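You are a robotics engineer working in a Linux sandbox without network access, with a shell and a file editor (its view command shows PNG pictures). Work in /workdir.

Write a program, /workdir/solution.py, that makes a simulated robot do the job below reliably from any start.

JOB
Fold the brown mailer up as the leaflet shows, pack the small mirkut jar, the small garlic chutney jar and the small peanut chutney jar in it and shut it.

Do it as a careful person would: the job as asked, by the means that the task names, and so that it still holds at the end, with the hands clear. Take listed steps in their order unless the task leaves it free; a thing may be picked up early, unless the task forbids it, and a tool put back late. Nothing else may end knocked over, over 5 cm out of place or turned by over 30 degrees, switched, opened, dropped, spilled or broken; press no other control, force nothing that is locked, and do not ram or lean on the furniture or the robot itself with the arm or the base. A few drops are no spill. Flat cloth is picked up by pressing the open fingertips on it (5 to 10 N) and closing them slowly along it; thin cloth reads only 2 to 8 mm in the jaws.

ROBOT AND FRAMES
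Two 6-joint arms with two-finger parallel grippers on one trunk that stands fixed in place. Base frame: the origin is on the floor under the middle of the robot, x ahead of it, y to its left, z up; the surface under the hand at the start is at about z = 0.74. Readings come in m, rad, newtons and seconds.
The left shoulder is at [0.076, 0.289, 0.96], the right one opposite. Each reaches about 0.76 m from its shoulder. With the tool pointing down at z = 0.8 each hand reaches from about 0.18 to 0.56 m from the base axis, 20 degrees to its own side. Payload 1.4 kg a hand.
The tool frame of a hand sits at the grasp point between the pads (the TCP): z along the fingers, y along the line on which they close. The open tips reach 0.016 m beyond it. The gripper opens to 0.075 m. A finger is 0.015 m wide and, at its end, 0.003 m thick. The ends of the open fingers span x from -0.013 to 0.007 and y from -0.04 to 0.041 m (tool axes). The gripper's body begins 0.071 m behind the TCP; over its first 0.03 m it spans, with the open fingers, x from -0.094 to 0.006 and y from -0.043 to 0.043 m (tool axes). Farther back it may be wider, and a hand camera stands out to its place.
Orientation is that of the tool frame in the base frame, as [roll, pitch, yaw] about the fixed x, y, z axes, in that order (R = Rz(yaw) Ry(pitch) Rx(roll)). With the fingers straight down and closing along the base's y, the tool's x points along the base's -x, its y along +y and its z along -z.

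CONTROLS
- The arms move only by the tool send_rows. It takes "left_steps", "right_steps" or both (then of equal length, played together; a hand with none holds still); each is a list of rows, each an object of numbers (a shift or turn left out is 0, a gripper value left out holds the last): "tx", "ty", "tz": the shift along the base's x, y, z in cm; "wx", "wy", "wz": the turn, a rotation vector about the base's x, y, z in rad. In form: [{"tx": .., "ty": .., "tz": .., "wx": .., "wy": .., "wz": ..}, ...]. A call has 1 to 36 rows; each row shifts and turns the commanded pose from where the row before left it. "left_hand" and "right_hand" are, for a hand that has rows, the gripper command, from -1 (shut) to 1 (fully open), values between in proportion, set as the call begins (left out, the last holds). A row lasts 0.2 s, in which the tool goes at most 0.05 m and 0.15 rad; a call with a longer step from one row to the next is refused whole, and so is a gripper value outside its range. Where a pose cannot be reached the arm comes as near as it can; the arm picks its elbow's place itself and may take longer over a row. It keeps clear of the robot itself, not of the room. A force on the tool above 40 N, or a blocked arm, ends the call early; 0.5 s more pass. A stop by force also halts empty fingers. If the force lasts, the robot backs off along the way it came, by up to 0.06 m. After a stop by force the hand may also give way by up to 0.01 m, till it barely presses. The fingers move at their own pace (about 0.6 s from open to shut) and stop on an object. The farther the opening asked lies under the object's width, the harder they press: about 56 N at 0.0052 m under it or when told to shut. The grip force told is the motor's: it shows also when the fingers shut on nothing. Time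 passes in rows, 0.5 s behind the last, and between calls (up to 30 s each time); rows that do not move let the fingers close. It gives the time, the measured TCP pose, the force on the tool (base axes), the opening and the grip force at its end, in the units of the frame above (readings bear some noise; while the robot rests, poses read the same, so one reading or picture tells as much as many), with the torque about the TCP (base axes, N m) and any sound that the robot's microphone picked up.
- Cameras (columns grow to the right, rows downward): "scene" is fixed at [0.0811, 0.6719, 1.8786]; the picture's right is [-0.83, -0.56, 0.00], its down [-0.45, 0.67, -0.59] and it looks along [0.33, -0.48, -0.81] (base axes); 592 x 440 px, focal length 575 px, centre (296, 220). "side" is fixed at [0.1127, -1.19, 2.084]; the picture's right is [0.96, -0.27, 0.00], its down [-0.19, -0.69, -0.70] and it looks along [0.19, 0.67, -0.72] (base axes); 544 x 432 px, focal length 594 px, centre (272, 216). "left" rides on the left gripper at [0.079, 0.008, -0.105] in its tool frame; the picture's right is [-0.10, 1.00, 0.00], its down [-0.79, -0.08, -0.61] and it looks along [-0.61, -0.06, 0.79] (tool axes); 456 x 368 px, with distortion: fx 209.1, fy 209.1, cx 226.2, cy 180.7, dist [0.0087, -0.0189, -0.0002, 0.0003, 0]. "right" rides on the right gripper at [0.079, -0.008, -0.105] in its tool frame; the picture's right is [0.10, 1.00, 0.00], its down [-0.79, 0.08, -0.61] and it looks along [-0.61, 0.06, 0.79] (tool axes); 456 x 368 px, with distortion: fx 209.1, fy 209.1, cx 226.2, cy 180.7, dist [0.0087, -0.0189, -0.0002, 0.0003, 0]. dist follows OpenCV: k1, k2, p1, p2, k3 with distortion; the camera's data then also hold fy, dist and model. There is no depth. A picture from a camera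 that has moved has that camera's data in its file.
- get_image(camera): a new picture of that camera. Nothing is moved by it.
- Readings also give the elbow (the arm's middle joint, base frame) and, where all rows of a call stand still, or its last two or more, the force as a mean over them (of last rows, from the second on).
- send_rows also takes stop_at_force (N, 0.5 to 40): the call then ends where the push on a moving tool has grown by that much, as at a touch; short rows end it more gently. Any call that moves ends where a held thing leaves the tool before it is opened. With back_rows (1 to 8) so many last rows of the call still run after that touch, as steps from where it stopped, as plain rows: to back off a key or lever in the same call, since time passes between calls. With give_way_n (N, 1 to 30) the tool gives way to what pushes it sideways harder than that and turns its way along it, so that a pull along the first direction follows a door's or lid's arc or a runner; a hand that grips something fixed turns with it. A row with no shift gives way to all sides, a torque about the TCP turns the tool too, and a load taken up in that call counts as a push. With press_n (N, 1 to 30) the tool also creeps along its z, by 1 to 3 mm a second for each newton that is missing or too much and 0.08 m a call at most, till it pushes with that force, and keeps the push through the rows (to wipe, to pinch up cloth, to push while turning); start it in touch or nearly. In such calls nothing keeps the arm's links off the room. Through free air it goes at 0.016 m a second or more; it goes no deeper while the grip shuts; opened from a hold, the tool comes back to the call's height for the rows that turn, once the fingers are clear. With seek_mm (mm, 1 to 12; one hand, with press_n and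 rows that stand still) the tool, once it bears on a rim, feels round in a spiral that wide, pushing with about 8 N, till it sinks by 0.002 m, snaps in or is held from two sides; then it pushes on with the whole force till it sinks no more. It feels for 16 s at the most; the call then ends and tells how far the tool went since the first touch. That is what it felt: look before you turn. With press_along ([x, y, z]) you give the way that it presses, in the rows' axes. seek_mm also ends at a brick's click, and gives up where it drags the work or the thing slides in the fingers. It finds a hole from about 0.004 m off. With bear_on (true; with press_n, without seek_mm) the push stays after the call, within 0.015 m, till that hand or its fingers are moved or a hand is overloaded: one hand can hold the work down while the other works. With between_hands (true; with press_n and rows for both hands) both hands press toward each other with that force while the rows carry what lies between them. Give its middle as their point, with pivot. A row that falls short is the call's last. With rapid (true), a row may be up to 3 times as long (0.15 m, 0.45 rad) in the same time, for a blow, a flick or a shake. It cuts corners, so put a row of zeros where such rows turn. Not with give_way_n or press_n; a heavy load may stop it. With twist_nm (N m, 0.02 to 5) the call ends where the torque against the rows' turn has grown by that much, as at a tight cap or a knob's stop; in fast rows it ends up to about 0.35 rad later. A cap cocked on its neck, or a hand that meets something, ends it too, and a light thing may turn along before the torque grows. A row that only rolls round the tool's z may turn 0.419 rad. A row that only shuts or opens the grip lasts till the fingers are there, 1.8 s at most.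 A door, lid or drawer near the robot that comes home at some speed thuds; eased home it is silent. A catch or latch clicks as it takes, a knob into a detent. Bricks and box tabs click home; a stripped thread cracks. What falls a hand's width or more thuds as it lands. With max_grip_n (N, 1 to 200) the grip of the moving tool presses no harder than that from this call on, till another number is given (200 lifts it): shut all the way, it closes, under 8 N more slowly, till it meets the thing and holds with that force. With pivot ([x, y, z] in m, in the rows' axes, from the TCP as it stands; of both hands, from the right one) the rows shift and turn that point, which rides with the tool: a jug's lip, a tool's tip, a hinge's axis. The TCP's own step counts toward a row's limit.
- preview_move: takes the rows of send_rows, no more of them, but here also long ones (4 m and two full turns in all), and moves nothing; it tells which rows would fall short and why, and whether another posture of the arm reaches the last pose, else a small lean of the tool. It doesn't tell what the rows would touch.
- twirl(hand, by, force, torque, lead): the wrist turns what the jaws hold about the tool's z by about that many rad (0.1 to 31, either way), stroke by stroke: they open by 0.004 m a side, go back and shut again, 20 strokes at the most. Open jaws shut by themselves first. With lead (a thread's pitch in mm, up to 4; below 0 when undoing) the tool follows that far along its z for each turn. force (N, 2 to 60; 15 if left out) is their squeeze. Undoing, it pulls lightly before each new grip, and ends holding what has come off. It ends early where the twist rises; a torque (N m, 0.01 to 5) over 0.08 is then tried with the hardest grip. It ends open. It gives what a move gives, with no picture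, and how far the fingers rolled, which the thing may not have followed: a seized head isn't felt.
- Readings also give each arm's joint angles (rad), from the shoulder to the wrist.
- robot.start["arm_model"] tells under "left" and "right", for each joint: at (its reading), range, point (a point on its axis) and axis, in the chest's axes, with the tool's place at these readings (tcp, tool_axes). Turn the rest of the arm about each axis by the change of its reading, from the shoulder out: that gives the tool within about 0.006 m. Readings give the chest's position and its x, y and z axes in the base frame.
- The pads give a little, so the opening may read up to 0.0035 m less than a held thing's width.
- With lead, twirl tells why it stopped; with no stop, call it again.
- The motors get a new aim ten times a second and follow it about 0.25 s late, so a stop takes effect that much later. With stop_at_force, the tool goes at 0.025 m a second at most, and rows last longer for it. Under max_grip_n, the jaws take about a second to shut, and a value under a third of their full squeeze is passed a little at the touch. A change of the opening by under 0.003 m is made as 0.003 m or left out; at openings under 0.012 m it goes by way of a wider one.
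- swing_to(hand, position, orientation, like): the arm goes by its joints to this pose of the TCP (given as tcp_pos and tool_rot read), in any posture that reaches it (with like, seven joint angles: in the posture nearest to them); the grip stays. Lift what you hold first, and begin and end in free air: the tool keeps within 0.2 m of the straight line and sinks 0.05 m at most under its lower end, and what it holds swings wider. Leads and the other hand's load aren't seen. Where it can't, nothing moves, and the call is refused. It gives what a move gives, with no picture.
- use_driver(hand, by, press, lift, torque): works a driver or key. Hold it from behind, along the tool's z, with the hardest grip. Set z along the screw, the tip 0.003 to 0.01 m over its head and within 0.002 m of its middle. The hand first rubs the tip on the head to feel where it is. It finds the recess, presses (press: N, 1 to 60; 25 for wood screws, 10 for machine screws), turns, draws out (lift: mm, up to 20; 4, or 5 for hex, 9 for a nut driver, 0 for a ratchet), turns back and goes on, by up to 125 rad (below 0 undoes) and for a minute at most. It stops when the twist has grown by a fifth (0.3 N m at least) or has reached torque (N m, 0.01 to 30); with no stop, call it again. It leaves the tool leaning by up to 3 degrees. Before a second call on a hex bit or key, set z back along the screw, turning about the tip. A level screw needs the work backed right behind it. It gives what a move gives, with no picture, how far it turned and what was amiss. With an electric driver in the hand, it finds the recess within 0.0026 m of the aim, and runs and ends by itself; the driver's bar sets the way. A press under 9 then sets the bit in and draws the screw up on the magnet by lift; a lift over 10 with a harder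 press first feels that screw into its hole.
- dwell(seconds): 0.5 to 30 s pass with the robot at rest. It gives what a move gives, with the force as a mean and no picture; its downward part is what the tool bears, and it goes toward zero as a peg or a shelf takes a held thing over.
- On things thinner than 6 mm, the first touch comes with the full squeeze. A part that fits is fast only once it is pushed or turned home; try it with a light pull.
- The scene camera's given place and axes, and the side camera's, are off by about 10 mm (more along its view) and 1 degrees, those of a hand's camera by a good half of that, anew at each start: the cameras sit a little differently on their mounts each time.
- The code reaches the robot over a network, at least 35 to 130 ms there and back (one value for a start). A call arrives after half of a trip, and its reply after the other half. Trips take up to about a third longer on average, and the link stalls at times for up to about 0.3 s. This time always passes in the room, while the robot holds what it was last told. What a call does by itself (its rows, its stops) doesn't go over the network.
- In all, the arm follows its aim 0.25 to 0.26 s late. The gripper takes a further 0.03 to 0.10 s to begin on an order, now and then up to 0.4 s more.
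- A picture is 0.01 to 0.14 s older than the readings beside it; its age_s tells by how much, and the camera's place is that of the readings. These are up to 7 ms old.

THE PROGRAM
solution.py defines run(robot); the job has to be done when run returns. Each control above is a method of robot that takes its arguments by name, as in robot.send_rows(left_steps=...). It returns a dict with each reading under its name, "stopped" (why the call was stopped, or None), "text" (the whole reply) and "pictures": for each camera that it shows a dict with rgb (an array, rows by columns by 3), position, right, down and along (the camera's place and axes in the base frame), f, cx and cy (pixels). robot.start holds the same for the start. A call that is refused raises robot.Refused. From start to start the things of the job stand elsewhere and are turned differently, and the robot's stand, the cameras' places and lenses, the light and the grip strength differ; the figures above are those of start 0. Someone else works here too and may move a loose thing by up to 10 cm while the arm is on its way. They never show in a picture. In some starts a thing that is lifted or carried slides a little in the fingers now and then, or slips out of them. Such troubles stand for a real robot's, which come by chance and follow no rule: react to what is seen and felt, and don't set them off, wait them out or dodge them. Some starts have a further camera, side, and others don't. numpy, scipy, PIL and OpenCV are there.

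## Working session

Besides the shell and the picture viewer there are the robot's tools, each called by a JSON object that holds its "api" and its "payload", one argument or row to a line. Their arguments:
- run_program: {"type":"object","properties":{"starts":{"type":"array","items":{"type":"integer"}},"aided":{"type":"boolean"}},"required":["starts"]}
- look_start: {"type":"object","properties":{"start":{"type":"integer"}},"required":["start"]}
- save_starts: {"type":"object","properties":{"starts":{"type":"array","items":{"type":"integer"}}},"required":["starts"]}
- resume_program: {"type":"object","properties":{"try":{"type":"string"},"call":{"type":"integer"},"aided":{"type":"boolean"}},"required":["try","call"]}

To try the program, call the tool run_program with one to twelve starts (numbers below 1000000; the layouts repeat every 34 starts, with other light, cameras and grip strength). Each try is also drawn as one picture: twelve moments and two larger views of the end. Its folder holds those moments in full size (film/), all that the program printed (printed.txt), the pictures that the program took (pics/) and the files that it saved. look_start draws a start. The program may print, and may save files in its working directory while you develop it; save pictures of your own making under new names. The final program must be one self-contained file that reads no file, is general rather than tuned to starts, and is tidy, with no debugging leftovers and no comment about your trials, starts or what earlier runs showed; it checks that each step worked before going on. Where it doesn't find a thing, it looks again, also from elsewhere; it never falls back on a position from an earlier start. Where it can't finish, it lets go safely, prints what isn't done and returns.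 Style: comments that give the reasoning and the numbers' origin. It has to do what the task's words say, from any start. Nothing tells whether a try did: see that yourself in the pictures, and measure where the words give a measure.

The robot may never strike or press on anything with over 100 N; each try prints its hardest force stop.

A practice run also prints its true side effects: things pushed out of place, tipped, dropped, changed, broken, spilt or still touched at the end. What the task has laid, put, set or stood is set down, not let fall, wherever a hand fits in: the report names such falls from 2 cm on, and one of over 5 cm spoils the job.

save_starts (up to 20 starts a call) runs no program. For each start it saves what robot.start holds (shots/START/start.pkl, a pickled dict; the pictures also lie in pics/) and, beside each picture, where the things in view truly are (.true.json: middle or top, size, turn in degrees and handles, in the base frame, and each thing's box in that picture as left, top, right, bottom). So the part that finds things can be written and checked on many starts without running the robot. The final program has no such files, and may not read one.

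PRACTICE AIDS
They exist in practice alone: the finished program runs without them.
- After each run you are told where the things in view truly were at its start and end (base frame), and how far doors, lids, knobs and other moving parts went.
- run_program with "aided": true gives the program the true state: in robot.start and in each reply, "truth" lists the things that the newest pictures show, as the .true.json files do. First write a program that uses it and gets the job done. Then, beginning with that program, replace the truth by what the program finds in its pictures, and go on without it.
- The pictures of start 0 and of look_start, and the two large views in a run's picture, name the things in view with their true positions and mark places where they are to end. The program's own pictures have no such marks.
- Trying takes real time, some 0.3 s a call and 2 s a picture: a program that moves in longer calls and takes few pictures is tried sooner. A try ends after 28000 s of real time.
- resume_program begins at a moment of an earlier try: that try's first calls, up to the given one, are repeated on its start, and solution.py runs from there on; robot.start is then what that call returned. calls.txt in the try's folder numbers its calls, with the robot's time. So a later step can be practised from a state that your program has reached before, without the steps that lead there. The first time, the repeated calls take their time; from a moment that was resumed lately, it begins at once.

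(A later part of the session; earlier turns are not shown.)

```bash
cd /workdir; cat src/d_arm.py src/e_setup.py
```

```text
# ---------------------------------------------------------------- arms

class Arm:
    """One arm's kinematics, with the errors of its readings.

    The readings come from the motors. The true tool pose follows from them by an offset
    in each joint and a small shift of the arm's foot; both are fitted to pictures.
    """
    JOINTS = [0, 1, 3, 4, 5, 6]  # the third of the seven readings is a fixed link
    STIFFNESS = np.array([75, 75, 80, 10, 10.5, 5])  # N m per radian that a joint trails its command

    def __init__(self, side, start):
        model, chest = start['arm_model'][side], np.array(start['chest position'])
        self.side = side
        self.rest = np.array(model['at'])[self.JOINTS]
        self.limits = np.array(model['range'])[self.JOINTS]
        self.limits[2, 0] = 0.35  # the elbow is straight at 0.24 rad: stay on this side of that
        self.pivots = np.array(model['point'])[self.JOINTS] + chest
        self.axes = unit(np.array(model['axis'])[self.JOINTS])
        self.rest_tool = pose(Rotation.from_matrix(np.array(model['tool_axes']).T).as_matrix(),
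                              model['tcp'] + chest)
        self.errors = np.zeros(12)
        self.sightings = []
        self.read(start)
        self.mount = inverse(self.reading) @ given_pose(start['pictures'][side])
        self.resync()

    def read(self, reply):
        def get(name):
            return np.array(reply[f'{self.side}_{name}'])
        self.reading = pose(Rotation.from_euler('xyz', get('tool_rot')).as_matrix(), get('tcp_pos'))
        self.q = get('joint angles')[self.JOINTS]
        self.gap = float(get('finger_gap'))
        self.force = get('ft_force')

    def resync(self):
        """Take the arm's place as its command, as the robot does after a stop."""
        self.command, self.command_q = self.reading, self.q
        self.load = np.zeros(3)  # the force at the fingertips that the commands make up for
        self.lead = np.zeros(6)  # how far the joints' commands run ahead for it

    def take_up(self, most):
        """Make up for the present effort in the commands to come, up to `most` newtons."""
        effort = self.effort
        self.load = effort * min(1, most / (np.linalg.norm(effort) + 1e-9))

    def chain(self, q):
        """Tool pose, and each joint's pivot and axis, at these joint angles."""
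        T, pivots, axes = np.eye(4), [], []
        for pivot, axis, angle in zip(self.pivots, self.axes, q - self.rest):
            pivots.append(T[:3, :3] @ pivot + T[:3, 3])
            axes.append(T[:3, :3] @ axis)
            T = T @ about(pivot, exp(axis * angle))
        return T @ self.rest_tool, np.array(pivots), np.array(axes)

    def solve(self, T, q):
        """Joint angles near q for the tool pose T, and by how much they miss it (m)."""
        best, damping = None, 2e-5
        for _ in range(40):
            now, pivots, axes = self.chain(q)
            miss = offset(T, now) * [1, 1, 1, 0.2, 0.2, 0.2]  # a radian counts as 0.2 m
            if best is None or np.linalg.norm(miss) < np.linalg.norm(best[1]):
                best = (q, miss, np.vstack([np.cross(axes, now[:3, 3] - pivots).T, 0.2 * axes.T]))
                damping = max(2e-5, damping / 3)
            else:
                damping *= 8
            q, miss, J = best
            if np.linalg.norm(miss) < 2e-5 or damping > 1:
                break
            # A joint that would run on into its limit takes no part in the step.
            pull = J.T @ miss
            J = J * ~((q <= self.limits[:, 0]) & (pull < 0) | (q >= self.limits[:, 1]) & (pull > 0))
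            step = J.T @ np.linalg.solve(J @ J.T + damping * np.eye(6), miss)
            q = np.clip(q + step * min(1, 0.4 / (np.abs(step).max() + 1e-9)), *self.limits.T)
        return best[0], np.linalg.norm(best[1])

    def foot(self, errors):
        return pose(p=errors[6:9]) @ about(self.pivots[0], exp(errors[9:]))

    def true(self, reading, q, errors=None):
        errors = self.errors if errors is None else errors
        return self.foot(errors) @ self.chain(q + errors[:6])[0] @ inverse(self.chain(q)[0]) @ reading

    @property
    def tool(self):
        """Where the tool truly is."""
        return self.true(self.reading, self.q)

    @property
    def aim(self):
        """Where the tool is meant to be."""
        q = self.command_q - self.lead
        return self.true(self.chain(q)[0] @ inverse(self.chain(self.command_q)[0]) @ self.command, q)

    def levers(self, q, at=(0, 0, TIP)):
        """Each joint's torque for a newton along each axis at the tool point `at`."""
        T, pivots, axes = self.chain(q + self.errors[:6])
        return np.cross(axes, apply(T, at) - pivots)

    def force_for(self, shift):
        """The force at the fingertips that moves them by this much in the soft joints."""
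        levers = self.levers(self.q)
        # At full stretch the arm is rigid one way; 2000 N/m bounds the answer there.
        return np.linalg.solve(levers.T @ (levers / self.STIFFNESS[:, None]) + np.eye(3) / 2000, shift)

    @property
    def lag(self):
        """From the fingertips to where they are meant to be."""
        return apply(self.aim, TIP * Z) - apply(self.tool, TIP * Z)

    @property
    def effort(self):
        """The force that the fingertips exert, as the joints' give shows it."""
        return self.load + self.force_for(self.lag)

    def command_for(self, T, q):
        """The command that truly gives T, its joint angles, and the miss if out of reach."""
        flexed = inverse(self.foot(self.errors)) @ T
        limits = self.limits
        self.limits = limits + self.errors[:6, None] + [0.02, -0.02]
        q, miss = self.solve(flexed, q + self.errors[:6])
        self.limits = limits
        q = q - self.errors[:6]
        return self.chain(q)[0], q, miss

    def posture(self, T):
        """Joint angles for T with the elbow up, from no matter where, and the miss."""
        reach = T[:3, 3] - 0.2 * T[:3, 2] - self.pivots[0]
        tries = []
        for roll in (0, 1.5, -1.5):
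            q = np.array([-np.arctan2(reach[1], reach[0]) * -self.axes[0, 2], 0.8, 1.5, 0.5, np.pi / 2, roll])
            tries.append(self.command_for(T, q)[1:])
            if tries[-1][1] < 1e-4:
                break
        return min(tries, key=lambda t: t[1])

    def ease(self, T):
        """How far the joints stay from their limits at T (rad); below 0 if it is out of reach."""
        q, miss = self.posture(T)
        return -1 - miss if miss > 0.001 else np.minimum(q - self.limits[:, 0], self.limits[:, 1] - q).min()

    def bearing(self, point):
        """The heading from the arm's foot to a point."""
        return np.degrees(np.arctan2(*(point - self.pivots[0])[1::-1]))

    def pushing(self, T, force, at=(0, 0, TIP)):
        """The pose to aim for so that the tool, held up at T, pushes with this force at its point `at`."""
        q, _ = self.posture(T)
        ahead = q + self.levers(q, at) @ np.asarray(force, float) / self.STIFFNESS
        return self.true(self.chain(ahead)[0], ahead) @ inverse(self.true(self.chain(q)[0], q)) @ T

    def calibrate(self):
        """Fit the errors to the camera poses sighted so far."""
        # Expected sizes: 2 degrees a joint; 20 mm and 1 degree at the foot.
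        expected = np.r_[[0.035] * 6, [0.02] * 3, 0.015, 0.015, 0.03]

        def misses(errors):
            return np.concatenate([weight @ offset(seen, self.true(reading, q, errors) @ self.mount)
                                   for reading, q, seen, weight in self.sightings] + [errors / expected])
        self.errors = least_squares(misses, self.errors, loss='soft_l1', f_scale=2, x_scale=1e-2, xtol=1e-4).x


def hand(point, heading=0, lean=0, spin=0, at=(0, 0, TIP), side=0):
    """A tool pose that has the tool point `at` on `point`.

    The fingers point down, swung by `side` to the left of `heading` and by `lean` toward it. With spin 0 the camera
    trails and the fingers close across the heading; spin turns the tool about its own
    axis, anticlockwise as seen from above.
    """
    R = turn(Z, heading) @ turn(Y, -lean) @ turn(X, side) @ turn(Z, spin) @ np.diag([-1.0, 1.0, -1.0])
    return pose(R, np.asarray(point, float) - R @ np.asarray(at, float))


def blend(A, B, t):
    return nudged(A, t * offset(B, A))


class Rig:
    """The robot, moved and seen in true coordinates."""
    carrying = False
    clicks = 0

    def __init__(self, robot):
        self.robot = robot
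        self.arms = {side: Arm(side, robot.start) for side in ('left', 'right')}
        self.left, self.right = self.arms.values()
        self.fixed = {name: given_pose(picture) for name, picture in robot.start['pictures'].items()
                      if name not in self.arms}
        self.reply = robot.start

    def look(self, camera):
        picture = self.robot.get_image(camera=camera)['pictures'][camera]
        if camera in self.fixed:
            return View(picture, self.fixed[camera])
        arm = self.arms[camera]
        return View(picture, arm.tool @ arm.mount)

    def take(self, reply):
        self.reply = reply
        self.clicks += reply.get('heard', '').count('click')
        for arm in self.arms.values():
            arm.read(reply)

    def move(self, paths, speed=0.15, hold=0, gaps=None, **options):
        """Lead each arm of `paths` through its poses, in step; False if it was stopped."""
        paths = {arm: [path] if isinstance(path, np.ndarray) else list(path) for arm, path in paths.items()}
        tracks = {arm: [arm.aim] for arm in paths}
        for k in range(max(1, *map(len, paths.values()))):
            legs = {arm: (tracks[arm][-1], path[k] if k < len(path) else tracks[arm][-1])
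                    for arm, path in paths.items()}
            spans = np.array([offset(b, a) for a, b in legs.values()])
            # A row may turn 0.15 rad; slow moves also turn more slowly.
            n = max(np.linalg.norm(spans[:, :3], axis=1).max() / (speed * ROW),
                    np.linalg.norm(spans[:, 3:], axis=1).max() / min(0.135, 0.05 + speed))
            n = max(1, int(np.ceil(n - 0.01)))
            for arm, (a, b) in legs.items():
                tracks[arm] += [blend(a, b, (i + 1) / n) for i in range(n)]
        plans = {arm: [(arm.command, arm.command_q)] for arm in paths}
        for poses in zip(*[track[1:] for track in tracks.values()]):
            goals = []
            for arm, T in zip(paths, poses):
                _, q, miss = arm.command_for(T, plans[arm][-1][1] - arm.lead)
                if miss > 0.02:
                    raise Unfinished('a place is out of reach')
                arm.lead = arm.levers(q) @ arm.load / arm.STIFFNESS
                goals.append(np.clip(q + arm.lead, *(arm.limits + [0.01, -0.01]).T))
            # Near the edge of its reach an arm swings more than the path asks: add rows there.
            spans = np.array([offset(arm.chain(q)[0], plans[arm][-1][0]) for arm, q in zip(paths, goals)])
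            n = int(np.ceil(max(np.linalg.norm(spans[:, :3], axis=1).max() / 0.049,
                                np.linalg.norm(spans[:, 3:], axis=1).max() / 0.148, 1)))
            for arm, q in zip(paths, goals):
                begin, end = plans[arm][-1][0], arm.chain(q)[0]
                plans[arm] += [(blend(begin, end, (i + 1) / n), q) for i in range(n)]
        for plan in plans.values():
            plan += plan[-1:] * hold
        return self.play(plans, gaps or {}, options)

    def swing(self, goals, speed=0.25, hold=0, gaps=None):
        """Take each arm to its pose by turning its joints evenly; for free air only."""
        paths = {}
        for arm, T in goals.items():
            q, miss = arm.posture(T)
            if miss > 0.02:
                raise Unfinished('a place is out of reach')
            paths[arm], arm.load, arm.lead = (arm.command_q, q), np.zeros(3), np.zeros(6)
        n = 0
        while True:  # as many rows as it takes to keep each within the limits of a row
            n += 1
            plans = {arm: [(arm.chain(q)[0], q) for q in np.linspace(*ends, n + 1)] for arm, ends in paths.items()}
            for arm, plan in plans.items():
                plan[0] = (arm.command, arm.command_q)
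            spans = np.array([offset(b[0], a[0]) for plan in plans.values() for a, b in zip(plan, plan[1:])])
            excess = max(np.linalg.norm(spans[:, :3], axis=1).max() / min(0.049, speed * ROW),
                         np.linalg.norm(spans[:, 3:], axis=1).max() / 0.148)
            if excess <= 1:
                break
            n = max(n, int(n * excess) - 1) if n < 3 else n
        for plan in plans.values():
            plan += plan[-1:] * hold
        return self.play(plans, gaps or {}, {})

    def play(self, plans, gaps, options):
        """Send the rows between the planned commands, 36 a call; False if they were cut short."""
        while len(next(iter(plans.values()))) > 1:
            call = dict(options)
            for arm, plan in plans.items():
                steps = [offset(b[0], a[0]) * [100, 100, 100, 1, 1, 1] for a, b in zip(plan[:36], plan[1:])]
                call[arm.side + '_steps'] = [dict(zip(('tx', 'ty', 'tz', 'wx', 'wy', 'wz'), np.round(s, 6).tolist()))
                                             for s in steps]
                if arm in gaps:
                    call[arm.side + '_hand'] = float(np.clip(2 * gaps[arm] / MAX_GAP - 1, -1, 1))
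            self.take(self.robot.send_rows(**call))
            stopped, done = self.reply['stopped'] or '', len(steps)
            slipped = 'left the tool' in stopped
            if slipped and not self.carrying:
                # Card that turns between the fingers counts as lost, which also takes the push off
                # the other hand. Lead both back to the plan.
                done = min(done, int(re.search(r'row (\d+)', stopped).group(1)))
                for arm in self.arms.values():
                    rest = plans.get(arm, [(arm.command, arm.command_q)] * len(next(iter(plans.values()))))[done:]
                    arm.resync()
                    call[arm] = [(blend(arm.command, rest[0][0], t), rest[0][1]) for t in np.arange(5) / 5] + rest
                plans = {arm: call[arm] for arm in self.arms.values()}
            elif stopped or any('out of reach' in key for key in self.reply):
                for arm in self.arms.values():
                    arm.resync()
                if 'stop_at_force' in options or self.carrying:
                    return False
                raise Unfinished('a hand was stopped: ' + (stopped or 'out of reach'))
            else:
                plans = {arm: plan[done:] for arm, plan in plans.items()}
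                for arm, plan in plans.items():
                    arm.command, arm.command_q = plan[0]
        return True

    def grip(self, gaps, hold=3, **options):
        """Set the openings of these arms and wait for the fingers."""
        return self.move({arm: [] for arm in gaps}, hold=hold, gaps=gaps, **options)

    def follow(self, paths, most, speed=0.1, gaps=None, **options):
        """As move, but after each pose the arms take up the load that held them back,
        up to `most` newtons, so that they keep to their paths under it."""
        paths = {arm: [path] if isinstance(path, np.ndarray) else list(path) for arm, path in paths.items()}
        for k in range(max(map(len, paths.values()))):
            if not self.move({arm: path[k:k + 1] for arm, path in paths.items()}, speed, gaps=gaps, **options):
                return False
            for arm in paths:
                arm.take_up(most)
        return True

    def settle(self, *arms, most=5, within=0.0015):
        """Bring the fingertips to where they are meant to be, with `most` newtons at most."""
        for _ in range(3):
            if max(np.linalg.norm(arm.lag) for arm in arms) < within:
                break
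            for arm in arms:
                arm.take_up(most)
            self.move({arm: [] for arm in arms}, hold=1)

    def dwell(self, seconds):
        self.take(self.robot.dwell(seconds=seconds))


# ---------------------------------------------------------------- finding the blank

def sign(arm):
    return 1 if arm.side == 'left' else -1


def parked(arm):
    """A high pose beside the work, clear of the other arm and of the cameras' view."""
    return hand((0.30, sign(arm) * 0.42, 0.97), heading=sign(arm) * 10)


def find_blank(rig):
    """The flat blank's pose by the fixed cameras, or None."""
    found = [search_blank(rig.look(camera)) for camera in rig.fixed]
    box, share = max(found, key=lambda f: f[1])
    return box if share > 0.35 else None


def viewpoints(arm, box):
    """Poses from which the hand's camera sees most of the blank, with every joint in
    a different place each time, so that their errors can be told apart."""
    s, shoulder = sign(arm), arm.pivots[0]
    middle = apply(box, mm(30, 0, 0))
    bearing = np.degrees(np.arctan2(*(middle - shoulder)[1::-1]))
    far = np.clip(np.linalg.norm((middle - shoulder)[:2]), 0.30, 0.47)
    for swing, radius, height, heading, lean, spin in (
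            (0, far - 0.06, 0.17, 0, 0, 0), (22, far + 0.0, 0.10, -70, 15, 0), (12, far + 0.03, 0.07, -30, 35, 70),
            (-3, far + 0.05, 0.10, 0, 25, -60), (-14, far - 0.03, 0.12, 30, 15, 20), (5, far - 0.12, 0.09, -10, 10, 0)):
        angle = np.radians(bearing + s * swing)
        point = np.r_[shoulder[:2] + radius * np.array([np.cos(angle), np.sin(angle)]), TABLE + height]
        yield hand(point, bearing + s * heading, lean, s * spin)


def calibrate_arm(rig, arm, box):
    """Sight the blank from several postures; the number of sightings that worked."""
    pictures = []
    for T in viewpoints(arm, box):
        if arm.command_for(T, arm.command_q)[2] > 0.03:
            continue
        rig.move({arm: T}, speed=0.22, hold=2, gaps={arm: MAX_GAP})
        view = rig.look(arm.side)
        pictures.append(view.picture)
        begin = view.T
        if len(arm.sightings) < 2:  # still up to some 40 px off: match the whole shape first
            seen, _ = search_blank(view, yaw_of(box) + np.arange(-10, 11, 2))
            begin = box @ inverse(seen) @ view.T
        sighting = sight_blank(view, box, begin)
        if sighting:
            arm.sightings.append((arm.reading, arm.q, *sighting))
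            arm.calibrate()
    arm.mount = sight_fingers(pictures, arm.mount)
    arm.calibrate()
    return len(arm.sightings)


def calibrate(rig):
    """Bring both arms and the fixed cameras into one frame, that of the flat blank."""
    rig.move({arm: parked(arm) for arm in rig.arms.values()}, speed=0.22, hold=1)
    box = find_blank(rig)
    for camera in rig.fixed:
        view = rig.look(camera)
        seen, _ = search_blank(view, yaw_of(box) + np.arange(-6, 7, 1.5))
        sighting = sight_blank(view, box, box @ inverse(seen) @ view.T)
        if sighting:
            rig.fixed[camera] = sighting[0]
    for arm in rig.arms.values():
        calibrate_arm(rig, arm, box)
        rig.move({arm: parked(arm)}, speed=0.22)
    return box


# ---------------------------------------------------------------- sliding flat things

def slide(rig, way, grips, gap, press):
    """Slide a flat thing through the poses of `way` with the open fingertips pressed on it.

    grips: tool poses to choose from, in the thing's frame.
    """
    def ease(arm, grip):
        return min(arm.ease(raised(T @ grip, up)) for T in way for up in (0, 70))
    arm, grip = max(((arm, grip) for arm in rig.arms.values() for grip in grips), key=lambda choice: ease(*choice))
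    rig.swing({other: parked(other) for other in rig.arms.values() if other is not arm}
              | {arm: raised(way[0] @ grip, 90)}, gaps={arm: gap})
    rig.move({arm: raised(way[0] @ grip, 60)}, speed=0.1)
    rig.settle(arm)
    rig.move({arm: raised(way[0] @ grip, 10)}, speed=0.08)
    rig.move({arm: arm.pushing(way[0] @ grip, -press * Z)}, speed=0.04)
    arm.load = -press * Z
    rig.move({arm: way[0] @ grip}, speed=1)
    for A, B in zip(way, way[1:]):
        step = offset(B, A)
        n = int(np.ceil(max(np.linalg.norm(step[:3]) / 0.03, abs(step[5]) / 0.25, 1)))
        for k in range(n):
            rig.move({arm: blend(A, B, (k + 1) / n) @ grip}, speed=0.08)
            arm.load = np.r_[np.clip(arm.effort[:2], -0.7 * press, 0.7 * press), -press]
            note('slide', arm)
    goal = way[-1] @ grip
    twist = offset(goal, arm.tool)[5]
    rig.move({arm: nudged(goal, np.r_[0, 0, 0, 0, 0, twist])}, speed=0.05, hold=1)
    note('slid', arm)
    arm.load = np.zeros(3)
    rig.move({arm: [arm.tool, raised(arm.tool, 90)]}, speed=0.1)


def note(tag, *arms):
    pass
```

```bash
cd /workdir; cat src/f_fold.py
```

```text
# ---------------------------------------------------------------- folding

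class Job:
    """The steps of the job. Places are given in mm in the mailer's frame."""

    def __init__(self, rig, box):
        self.rig, self.box, self.angles = rig, box, {}

    def at(self, point, heading=0, lean=0, spin=0, side=0, at=(0, 0, 16)):
        return self.box @ hand(mm(*point), heading, lean, spin, mm(*at), side)

    def push(self, arm, T, force, at=(0, 0, 16)):
        return arm.pushing(T, self.box[:3, :3] @ np.array(force, float), mm(*at))

    def home(self, arm):
        """High over the box's front corner, from where the hand's camera sees all of it."""
        s = sign(arm)
        return self.at((-80, s * 125, 200), -s * 52, 25)

    def go_home(self):
        self.rig.swing({arm: self.home(arm) for arm in self.rig.arms.values()}, gaps=dict.fromkeys(self.rig.arms.values(), MAX_GAP))

    def hold_inside(self, arm, y=58):
        s = sign(arm)
        return self.at((10, s * y, 3), 0, 13, -s * 90, -s * 15)

    def hold_flap(self, arm):
        s = sign(arm)
        return self.at((0, s * 160, 3), side=-s * 28)

    def raise_front(self, seconds=12):
        rig, left, right = self.rig, self.rig.left, self.rig.right
        pad = (0, 27, 16)
        hold = self.at((105, 5, 3), 0, 10, 0, -30)

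        def edge(x, z, lean=5):
            return self.at((x, -45, z), 0, lean, 90, 22, pad)

        def arc(angle, along, across, lean=5, radius=180):
            c, s = cs(angle)
            return self.push(right, edge(56.5 - radius * c, radius * s + 2, lean),
                             (along * c + across * s, 1, across * c - along * s), pad)

        def gripped(bottom, front, at=(0, 0, 16)):
            point = (56.5 - 113 * cs(bottom)[0] - 32 * cs(front)[0], -45, 113 * cs(bottom)[1] + 32 * cs(front)[1])
            return self.at(point, 0, 90 - front, 90, 22, at)

        rig.swing({left: raised(hold, 50), right: edge(-135, 50)}, gaps={left: 0, right: 0.054})
        rig.move({left: raised(hold, 8), right: edge(-133, 10)}, speed=0.1)
        rig.move({left: hold, right: edge(-133, 2)}, speed=0.03)
        rig.move({left: self.push(left, hold, (-7, -5, -28)), right: arc(0, 0, -5)}, speed=0.06, hold=1)
        rig.move({right: [arc(*a) for a in ((0, 14, -6), (0, 14, -1), (5, 14, 1), (14, 14, 2.5), (25, 14, 3))]},
                 speed=0.06, hold=10)
        rig.move({right: [edge(-135, 80), edge(-138, 12, 18)]}, speed=0.12)
        rig.move({right: [edge(-138, 2, 18), arc(0, 0, -4, 18), arc(0, 8, -4, 18), arc(0, 8, -1, 18)]}, speed=0.05)
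        rig.move({right: [arc(*a) for a in ((10, 8, 2, 20), (20, 7, 3, 25, 178), (30, 5, 3, 30, 175),
                                            (40, 2, 2, 35, 165), (50, 0, 1, 35, 150), (55, 0, 1, 35, 145))]}, speed=0.08)
        self.note('lifted')
        rig.move({right: gripped(55, 55, (0, 12, 16))}, gaps={right: 0.024}, speed=0.05)
        rig.move({right: gripped(55, 55)}, gaps={right: 0}, max_grip_n=25, speed=0.02, hold=4)
        rig.move({right: [gripped(45, 75), gripped(35, 90), gripped(30, 100)]}, speed=0.08)
        self.note('front gripped', right)
        rig.move({left: [hold, raised(hold, 70)]})
        rig.move({right: [gripped(15, 100), gripped(0, 100)], left: self.at((60, 70, 150), 0, 10, 0, -30)}, speed=0.1, hold=5)
        rig.move({right: gripped(0, 90)}, gaps={right: 0.03}, speed=0.1)
        rig.move({right: [raised(gripped(0, 90), 60), self.at((-80, -70, 150), 0, 10, 70, 22)]})

    def set_front(self, seconds=12):
        rig, left, right = self.rig, self.rig.left, self.rig.right
        pad, begin = (0, 15, 16), min(self.angles['front'], 90)
        inside = self.at((25, 15, 3), 0, 5, 0, -25)

        def outside(angle, force=0, lean=0, radius=55, clear=1.5):
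            c, s = cs(angle)
            T = self.at((-56.5 - radius * c - clear * s, -50, 1.5 + radius * s - clear * c), 0, lean, 90, 28, pad)
            return self.push(right, T, (0.8 * force * s, 0, force * c), pad)
        c, s = cs(begin)
        behind = self.at((-68 - 67 * c, -50, 67 * s - 14), 0, 0, 90, 28, pad)
        rig.swing({left: raised(inside, 110), right: raised(behind, 50)}, gaps={left: 0, right: 0.03})
        rig.move({left: raised(inside, 10), right: behind}, speed=0.1)
        rig.move({left: [inside, self.push(left, inside, (-2, -4, -18))]}, speed=0.04, hold=1)
        rig.move({right: [outside(90, 1, 0, 48), outside(105, 2), outside(125, 4, 5), outside(150, 13, 10)]}, speed=0.1)
        rig.dwell(seconds)
        self.note('front held', right)
        rig.move({right: [outside(125, 0, 5), outside(100), outside(80, 0, 0, 52, 5), outside(80, 0, 0, 110, 5)]}, speed=0.12)
        rig.move({left: [inside, raised(inside, 110)]}, speed=0.12)

    def hook(self, angle, heading, lean, y=83):
        c, s = cs(angle)
        return self.at((56.5 + 214 * c + 7 * s, y, 214 * s - 7 * c), heading, lean, 90, at=(0, 0, -14))

    def raise_back(self, seconds=12):
        rig, left, right, hook = self.rig, self.rig.left, self.rig.right, self.hook

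        def roof(angle, radius, lean, spin, force=0):
            c, s = cs(angle)
            T = self.at((56.5 + radius * c + 1.5 * s, 52, 1.5 + radius * s - 1.5 * c), -85, lean, spin, at=(6, 0, 16))
            return self.push(left, T, (-0.8 * force * s, 0, force * c))
        hold, begin = self.hold_flap(right), min(self.angles['back'] - 8, 60)
        heading, lean = np.interp(begin, (13, 60), (-55, -72)), np.interp(begin, (13, 45), (68, 80))
        rig.swing({right: raised(hold, 110), left: self.at((40, 200, 190), -50, 50, 50)}, gaps={right: 0, left: 0})
        rig.move({right: raised(hold, 10), left: raised(hook(begin, heading, lean, 160), 60)})
        rig.move({right: [hold, self.push(right, hold, (0, 4, -18))]}, speed=0.04)
        rig.move({left: [hook(begin, heading, lean, 160), hook(begin, heading, lean)]}, speed=0.1)
        rig.move({left: [hook(*a) for a in ((25, -60, 75), (45, -68, 80), (60, -72, 80), (75, -75, 80), (90, -78, 80),
                                            (105, -80, 80), (118, -85, 72)) if a[0] > begin + 5]})
        self.note('hooked', left)
        down = [roof(126, 195, 50, 70), roof(130, 150, 38, 50, 2), roof(134, 110, 30, 45, 3), roof(138, 85, 25, 45, 4)]
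        rig.move({left: down}, speed=0.12)
        self.note('slid', left)
        rig.move({left: roof(148, 84, 25, 45, 11)}, speed=0.08)
        rig.dwell(seconds)
        self.note('back held', left)
        rig.move({left: down[::-1] + [hook(118, -85, 72), hook(100, -80, 80), hook(80, -75, 80), hook(80, -75, 80, 170)]})
        rig.move({right: [hold, raised(hold, 80)], left: self.at((-10, 190, 200), -50, 50, 50)})
        self.note('back')

    def fold_back_ear(self, worker, holder):
        rig, s = self.rig, sign(worker)
        name = worker.side + ' back ear'

        def ear(angle, heading, lean, spin, clear, force=0, out=38, up=20):
            panel = self.box @ fold({'back': 84, name: angle})[name]
            T = hand(apply(panel, mm(56.5 + up, s * (95 + out), -clear)), yaw_of(self.box) - s * heading, lean, -s * spin)
            return worker.pushing(T, force * panel[:3, 2])
        hold = self.hold_inside(holder)
        begin = min(0, self.angles.get(name, 0))
        beside = ear(begin, 80, 48, -88, 18, out=68, up=35)
        rig.swing({holder: raised(hold, 100), worker: pose(p=self.box[:3, :3] @ mm(-30, s * 30, 70)) @ beside},
                  gaps={holder: 0, worker: 0})
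        rig.move({holder: raised(hold, 10), worker: beside}, speed=0.12)
        rig.move({holder: [hold, self.push(holder, hold, (0, s * 2, -20))],
                  worker: [beside, ear(begin, 80, 47, -82, 22, out=33, up=24)]}, speed=0.05)
        self.note('ready')
        rig.move({worker: [ear(*a, up=24) for a in ((20, 80, 47, -82, 8, 2, 34), (45, 76, 49, -84, 7, 2, 37),
                                                    (65, 60, 50, -85, 6, 2, 37))]}, speed=0.1, hold=3)
        self.note('hooked')
        rig.move({worker: [ear(45, 70, 49, -84, 10, out=42), self.at((15, s * 175, 30), -s * 70, 48, s * 84),
                           self.at((5, s * 175, 30), -s * 72, 44, -s * 10), ear(30, 75, 44, 12, 20, out=44)]})
        self.note('again')
        rig.move({worker: [ear(*a) for a in ((45, 68, 44, 18, 5, 2), (85, 58, 44, 28, 4, 2), (115, 59, 44, 26, 4, 2),
                                             (142, 60, 44, 25, 3, 2))]}, speed=0.1, hold=25)
        self.note('ear held')
        rig.move({worker: [ear(100, 58, 44, 28, 10), ear(70, 58, 44, 28, 25), self.at((10, s * 170, 110), -s * 58, 35, -s * 20)]})
        rig.move({holder: [hold, raised(hold, 90)]})

    def fold_front_ear(self, worker, holder):
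        rig, s = self.rig, sign(worker)
        name = worker.side + ' front ear'

        def ear(angle, twist=0, front=self.angles['front']):
            grasp = pose(np.column_stack([-s * Y, np.cross(X, -s * Y), X]) @ turn(Z, s * twist), mm(-106.5, s * 126, 1.5))
            return self.box @ fold({'front': front, name: angle})[name] @ grasp
        hold, begin = self.hold_flap(holder), self.angles.get(name, 0)
        first = ear(begin + 5, 25 - begin)
        rig.swing({holder: raised(hold, 110), worker: raised(first, 70)}, gaps={holder: 0, worker: 0.045})
        rig.move({holder: raised(hold, 10)})
        rig.move({holder: [hold, self.push(holder, hold, (0, s * 4, -16))],
                  worker: [raised(first, 40), first]}, speed=0.05)
        rig.move({worker: ear(30)}, gaps={worker: 0}, max_grip_n=15, speed=0.03, hold=3)
        rig.move({worker: [ear(a) for a in range(40, 146, 15)]}, speed=0.1, hold=25)
        rig.move({worker: [ear(a) for a in (130, 115, 100)] + [ear(84, 0, 95), ear(82, 0, 88)]}, speed=0.1)
        rig.grip({worker: 0.025})
        rig.move({worker: raised(ear(82, 0, 88), 60)}, speed=0.12)
        self.note('front ear')
        if worker is rig.left:
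            self.nudge_back()
        rig.move({holder: [hold, raised(hold, 110)]}, speed=0.12)

    def nudge_back(self):
        rig, left, hook = self.rig, self.rig.left, self.hook
        aside = self.at((-10, 190, 200), -50, 50, 50)
        rig.move({left: [aside, hook(65, -72, 80, 170), hook(65, -72, 80), hook(85, -76, 80), hook(102, -80, 80),
                         hook(80, -75, 80), hook(80, -75, 80, 170), aside]}, gaps={left: 0})
        self.note('nudged')

    def lift_side(self, worker, holder):
        rig, s, gap = self.rig, sign(worker), 52
        hold = self.at((8, -s * 47, 3), 0, 13, s * 90, s * 24)
        pad = (0, s * gap / 2, 16)

        def outer(y, z, side, lean):
            return self.at((0, s * y, z), 0, lean, 0, -s * side, pad)

        def arc(angle, along, across, side=10, lean=3, radius=139):
            c, sine = cs(angle)
            return self.push(worker, outer(98.2 + radius * c, radius * sine + 2, side, lean),
                             (0, -s * (along * c + across * sine), across * c - along * sine), pad)
        rig.swing({holder: raised(hold, 100), worker: outer(247, 70, 10, 3)}, gaps={holder: 0, worker: gap / 1000})
        rig.move({holder: raised(hold, 10), worker: outer(247, 10, 10, 3)}, speed=0.12)
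        rig.move({holder: [hold, self.push(holder, hold, (0, s * 5, -24))], worker: [outer(246, 2, 10, 3), arc(0, 0, -4)]},
                 speed=0.04)
        rig.move({worker: [arc(0, 10, -5), arc(0, 10, -1), arc(5, 10, 1), arc(14, 10, 1.5, 14)]}, speed=0.06)
        self.note('a14')
        rig.move({worker: [arc(*a) for a in ((25, 8, 1.5, 20, 6), (37, 5, 1.5, 25, 10, 136), (50, 2, 1.5, 30, 15, 128),
                                             (70, 0, 1.5, 28, 22, 122), (90, 0, 2, 25, 24, 120))] + [outer(76, 114, 28, 24)]},
                 speed=0.1, hold=3)
        self.note('swept', worker)
        rig.move({worker: [outer(110, 125, 25, 24), outer(150, 155, 15, 24), outer(255, 150, 5, 24), outer(255, 98, 5, 24)]})
        self.note('free')

    def roll_side(self, worker, holder):
        rig, s, clicks = self.rig, sign(worker), self.rig.clicks

        def inner(y, z, gap=52, inward=0, down=0, side=0, lean=42, x=30):
            pad = (0, -s * gap / 2, 16)
            return self.push(worker, self.at((x, s * y, z), 0, lean, 0, -s * side, pad), (0, -s * inward, -down), pad)
        rig.move({worker: [inner(200, 100, lean=30, x=5), inner(120, 108, 52, 1, 0, 8, 36, 20), inner(75, 108, 52, 3, 1, 8),
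                           inner(54, 90, 52, 3, 3, 5), inner(52, 72, 52, 2, 4), inner(53, 50, 52, 1, 3),
                           inner(55, 38, 52, 1, 2)]}, speed=0.1, hold=1)
        self.note('down', worker)
        rig.move({worker: [inner(67, 38, 34, 1, 1), inner(72, 38, 34, 0, 0)]}, speed=0.05, gaps={worker: 0.034}, max_grip_n=50)
        self.note('34', worker)
        rig.grip({worker: 0.011}, hold=6)
        self.note('closed', worker)

        def press(force, y=95):
            return self.push(worker, self.at((32, s * y, 19), 0, 44), (0, 0, -force), (0, 0, -64))
        rig.move({worker: [self.at((32, s * 95, 34), 0, 44), press(8)]}, speed=0.05)
        self.note('palm', worker)
        for force, squeeze in ((20, 14), (26, 18), (32, 25)):
            if rig.clicks >= clicks + 2:
                break
            rig.grip({worker: 0}, max_grip_n=squeeze, hold=6)
            self.note('squeezed', worker)
            rig.move({worker: press(force)}, speed=0.08, hold=1)
            self.note(f'press {force}', worker)
            rig.grip({worker: 0.014}, hold=4)
            self.note('loose', worker)
        rig.move({worker: press(0)}, speed=0.1, gaps={worker: 0.03})
        hold = self.at((8, -s * 47, 3), 0, 13, s * 90, s * 24)
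        rig.move({worker: [self.at((5, s * 95, 60), 0, 40), self.at((-20, s * 110, 120), 0, 25)], holder: [hold, raised(hold, 100)]})

    def pack_jar(self, name, y):
        rig, arm = self.rig, self.rig.right
        foot = self.find_jar(name)
        heading = np.degrees(np.arctan2(*(foot - arm.pivots[0])[1::-1]))
        lean = 27 if y > 0 else 22
        grasp = hand(foot + mm(0, 0, 18), heading, lean)

        def slot(y, z):
            foot = mm(2, y, 3 + z)
            return self.box @ about(foot, turn(Y, -6)) @ hand(foot + mm(0, 0, 18), 90, lean)
        rig.swing({arm: raised(grasp, 90)}, gaps={arm: MAX_GAP})
        rig.move({arm: raised(grasp, 45)}, speed=0.1)
        rig.settle(arm)
        rig.move({arm: grasp}, speed=0.08, hold=2)
        self.note('at jar', arm)
        rig.grip({arm: 0}, max_grip_n=35, hold=6)
        rig.carrying = True
        rig.move({arm: raised(grasp, 85)}, speed=0.1, hold=3)
        self.note('lifted', arm)
        rig.move({arm: [self.box @ pose(p=mm(-15, -110, 0)) @ inverse(self.box) @ slot(-50, 95), slot(y - 6, 95)]}, speed=0.15)
        rig.move({arm: slot(y - 6, 75)}, speed=0.06)
        rig.settle(arm)
        rig.move({arm: [slot(y - 6, 6), slot(y, 5), slot(y, -1)]}, speed=0.06, hold=2)
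        self.note('down', arm)
        rig.carrying = False
        rig.grip({arm: 0.056}, hold=3)
        rig.move({arm: [slot(y, 35), slot(y - 10, 90), self.box @ pose(p=mm(-15, -110, 0)) @ inverse(self.box) @ slot(-50, 95)]}, speed=0.1)

    def hold_side(self, arm):
        return self.at((-22, sign(arm) * 95, 52), 0, 50)

    def grip_side(self, arm):
        rig, hold = self.rig, self.hold_side(arm)
        rig.move({arm: raised(hold, 35)}, gaps={arm: 0.03}, speed=0.08)
        rig.settle(arm)
        rig.move({arm: hold}, speed=0.08)
        rig.grip({arm: 0}, max_grip_n=35, hold=4)
        rig.move({arm: self.push(arm, hold, (0, 0, -14))}, speed=0.08)

    def leave_side(self, arm):
        rig, hold = self.rig, self.hold_side(arm)
        rig.move({arm: arm.tool}, speed=0.08)
        rig.grip({arm: 0.03})
        rig.move({arm: [raised(hold, 30), self.at((-50, sign(arm) * 105, 110), 0, 42), self.at((-50, sign(arm) * 190, 140), 0, 42)]})

    def fold_wing(self, worker, holder):
        rig, s, gap = self.rig, sign(worker), 70

        def wing(angle, heading, clear, out=40):
            c, sine = cs(angle)
            return self.at((57.7 - out * sine + clear * c, s * (87.7 + out * c + clear * sine), 122), -s * heading, 66,
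                           at=(0, -s * gap / 2, 16))
        rig.swing({holder: raised(self.hold_side(holder), 50), worker: wing(0, 55, 0, 105)}, gaps={worker: gap / 1000})
        self.grip_side(holder)
        self.note('held', holder)
        rig.move({worker: wing(0, 55, 30, 85)}, speed=0.1)
        rig.settle(worker)
        rig.move({worker: wing(0, 55, 30, 35)}, speed=0.1)
        for step in ((20, 55, 8), (45, 55, 3), (70, 62, 1), (95, 68, 0), (120, 75, 0), (145, 78, 0)):
            rig.follow({worker: wing(*step)}, 7, speed=0.08)
        rig.settle(worker, most=7, within=0.004)
        self.note('pushed', worker)
        worker.load = np.zeros(3)
        rig.move({worker: self.at((53, s * 55, 122), -s * 78, 66)}, gaps={worker: 0}, max_grip_n=12, speed=0.04)
        for _ in range(3):
            if worker.gap > 0.014:
                rig.grip({worker: 0}, hold=1)
        rig.dwell(1.5)
        self.note('squeezed', worker)
        rig.move({worker: [wing(130, 78, 0), wing(100, 70, 6)]}, gaps={worker: gap / 1000}, speed=0.06)
        rig.move({worker: [wing(70, 60, 10), wing(30, 55, 0, 100), self.at((-20, s * 200, 150), -s * 30, 50)]})
        self.leave_side(holder)

    def on_tuck(self, lid, tuck, gap, y, side, clear=0, out=34):
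        """The left hand astride the lid's ridge, its near fingertip on the tuck."""
        panel = self.box @ fold({'back': 90, 'lid': lid, 'tuck': tuck})['tuck']
        return hand(apply(panel, mm(234 + out, y, -clear)), yaw_of(self.box), max(0, lid - 40), -90, mm(0, -gap / 2, 16), side)

    def fold_tuck(self):
        rig, left, right = self.rig, self.rig.left, self.rig.right

        def gripped(angle, lid=6, back=0):
            R = turn(Z, 35) @ np.column_stack([-X, Z, Y])
            panel = self.box @ fold({'back': 90, 'lid': lid, 'tuck': angle})['tuck']
            return panel @ pose(R, mm(265, -50, 1.5) - R @ mm(0, 0, 16 + back))

        def peg(angle, lid=3, clear=0):
            return self.on_tuck(lid, angle, 62, 42, -32, clear, 38)
        aside = self.at((20, 130, 215), 0, 8, -90, -40)
        rig.swing({right: gripped(0, 0, 60), left: aside}, gaps={right: 0.04, left: 0.062})
        rig.settle(right, left)
        rig.move({right: gripped(0, 0)}, speed=0.08)
        rig.grip({right: 0}, max_grip_n=45, hold=5)
        self.note('tuck gripped', right)
        rig.move({right: [self.push(right, gripped(a, lid), (0, 0, -3)) for a, lid in ((5, 3), (30, 6), (55, 6), (80, 6))]}, speed=0.08)
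        self.note('twisted', right)
        rig.move({left: peg(80, 6, 25)}, speed=0.12)
        rig.move({left: self.push(left, peg(80, 6), (0, 0, -4))}, speed=0.05)
        self.note('taken', left, right)
        rig.grip({right: 0.025}, hold=1)
        rig.move({right: [gripped(80, 6, 20), gripped(74, 6, 80)]}, speed=0.1)
        self.note('handed over', left)
        left.load = -5 * Z
        for angle in (90, 105, 120, 133):
            rig.follow({left: peg(angle)}, 10, speed=0.08)
            self.note(f'peg {angle}', left)
        rig.settle(left, most=10, within=0.003)
        rig.dwell(3)
        self.note('pushed', left)
        left.load = np.zeros(3)
        rig.move({left: [peg(110), peg(85, 0), peg(70, 0, 15), aside]}, speed=0.08)
        self.note('tuck')

    def shut(self):
        rig, left, right = self.rig, self.rig.left, self.rig.right
        begin, bent = self.angles['lid'], self.angles['tuck']

        def front(x, z=30, y=0):
            return self.at((x, y, z), 65, 62, 82, at=(6, 0, 16))

        def vee(lid, gap, tuck=113, clear=0, out=40):
            return self.on_tuck(lid, tuck, gap, 12, -42, clear, out)

        def top(angle, lean, force=0, clear=0, side=-42):
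            panel, pad = self.box @ fold({'back': 90, 'lid': angle})['lid'], mm(0, 29, 16)
            T = hand(apply(panel, mm(205, 12, -clear)), yaw_of(self.box), lean, -90, pad, side)
            return left.pushing(T, -force * Z, pad)
        rig.swing({right: front(-80, 70, -100), left: self.at((-20, 200, 170), -30, 50)}, gaps={right: 0, left: 0.058})
        rig.move({right: [front(-75, 40, -40), front(-70)], left: [self.at((20, 170, 215), -10, 15, -70, -35), vee(begin, 58, bent, 25)]})
        rig.settle(right, left)
        rig.move({right: front(-59), left: vee(begin, 58, bent)}, speed=0.06)
        self.note('ready', left, right)
        for tuck in (100, 113):
            rig.follow({left: vee(begin + 3, 58, tuck)}, 7, speed=0.06)
            self.note(f'tuck {tuck}', left)
        rig.move({left: vee(begin + 5, 41)}, gaps={left: 0.02}, max_grip_n=6, speed=0.025, hold=3)
        self.note('pinched', left)
        for lid in (14, 21, 28, 37, 46, 55, 64):
            if lid > begin + 5:
                gap = 1000 * left.gap
                rig.follow({left: vee(lid, gap, out=np.clip((gap - 3) / 1.02, 15, 42)), right: front(-59)}, 9, speed=0.06)
                self.note(f'lid {lid}', left, right)
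        left.load, right.load = np.zeros(3), np.zeros(3)
        rig.move({left: top(72, 20, 3), right: front(-75, 40, -100)}, gaps={left: 0.058}, speed=0.08)
        self.note('in', left)
        rig.move({left: [top(82, 10, 5, side=-30), top(90, 5, 9, side=-25)]}, speed=0.06, hold=10)
        self.note('pressed', left)
        rig.move({left: [top(90, 5, side=-25), top(90, 5, 0, 80, -25)]}, speed=0.08, hold=5)
        self.note('released')

    def note(self, tag):
        pass
```

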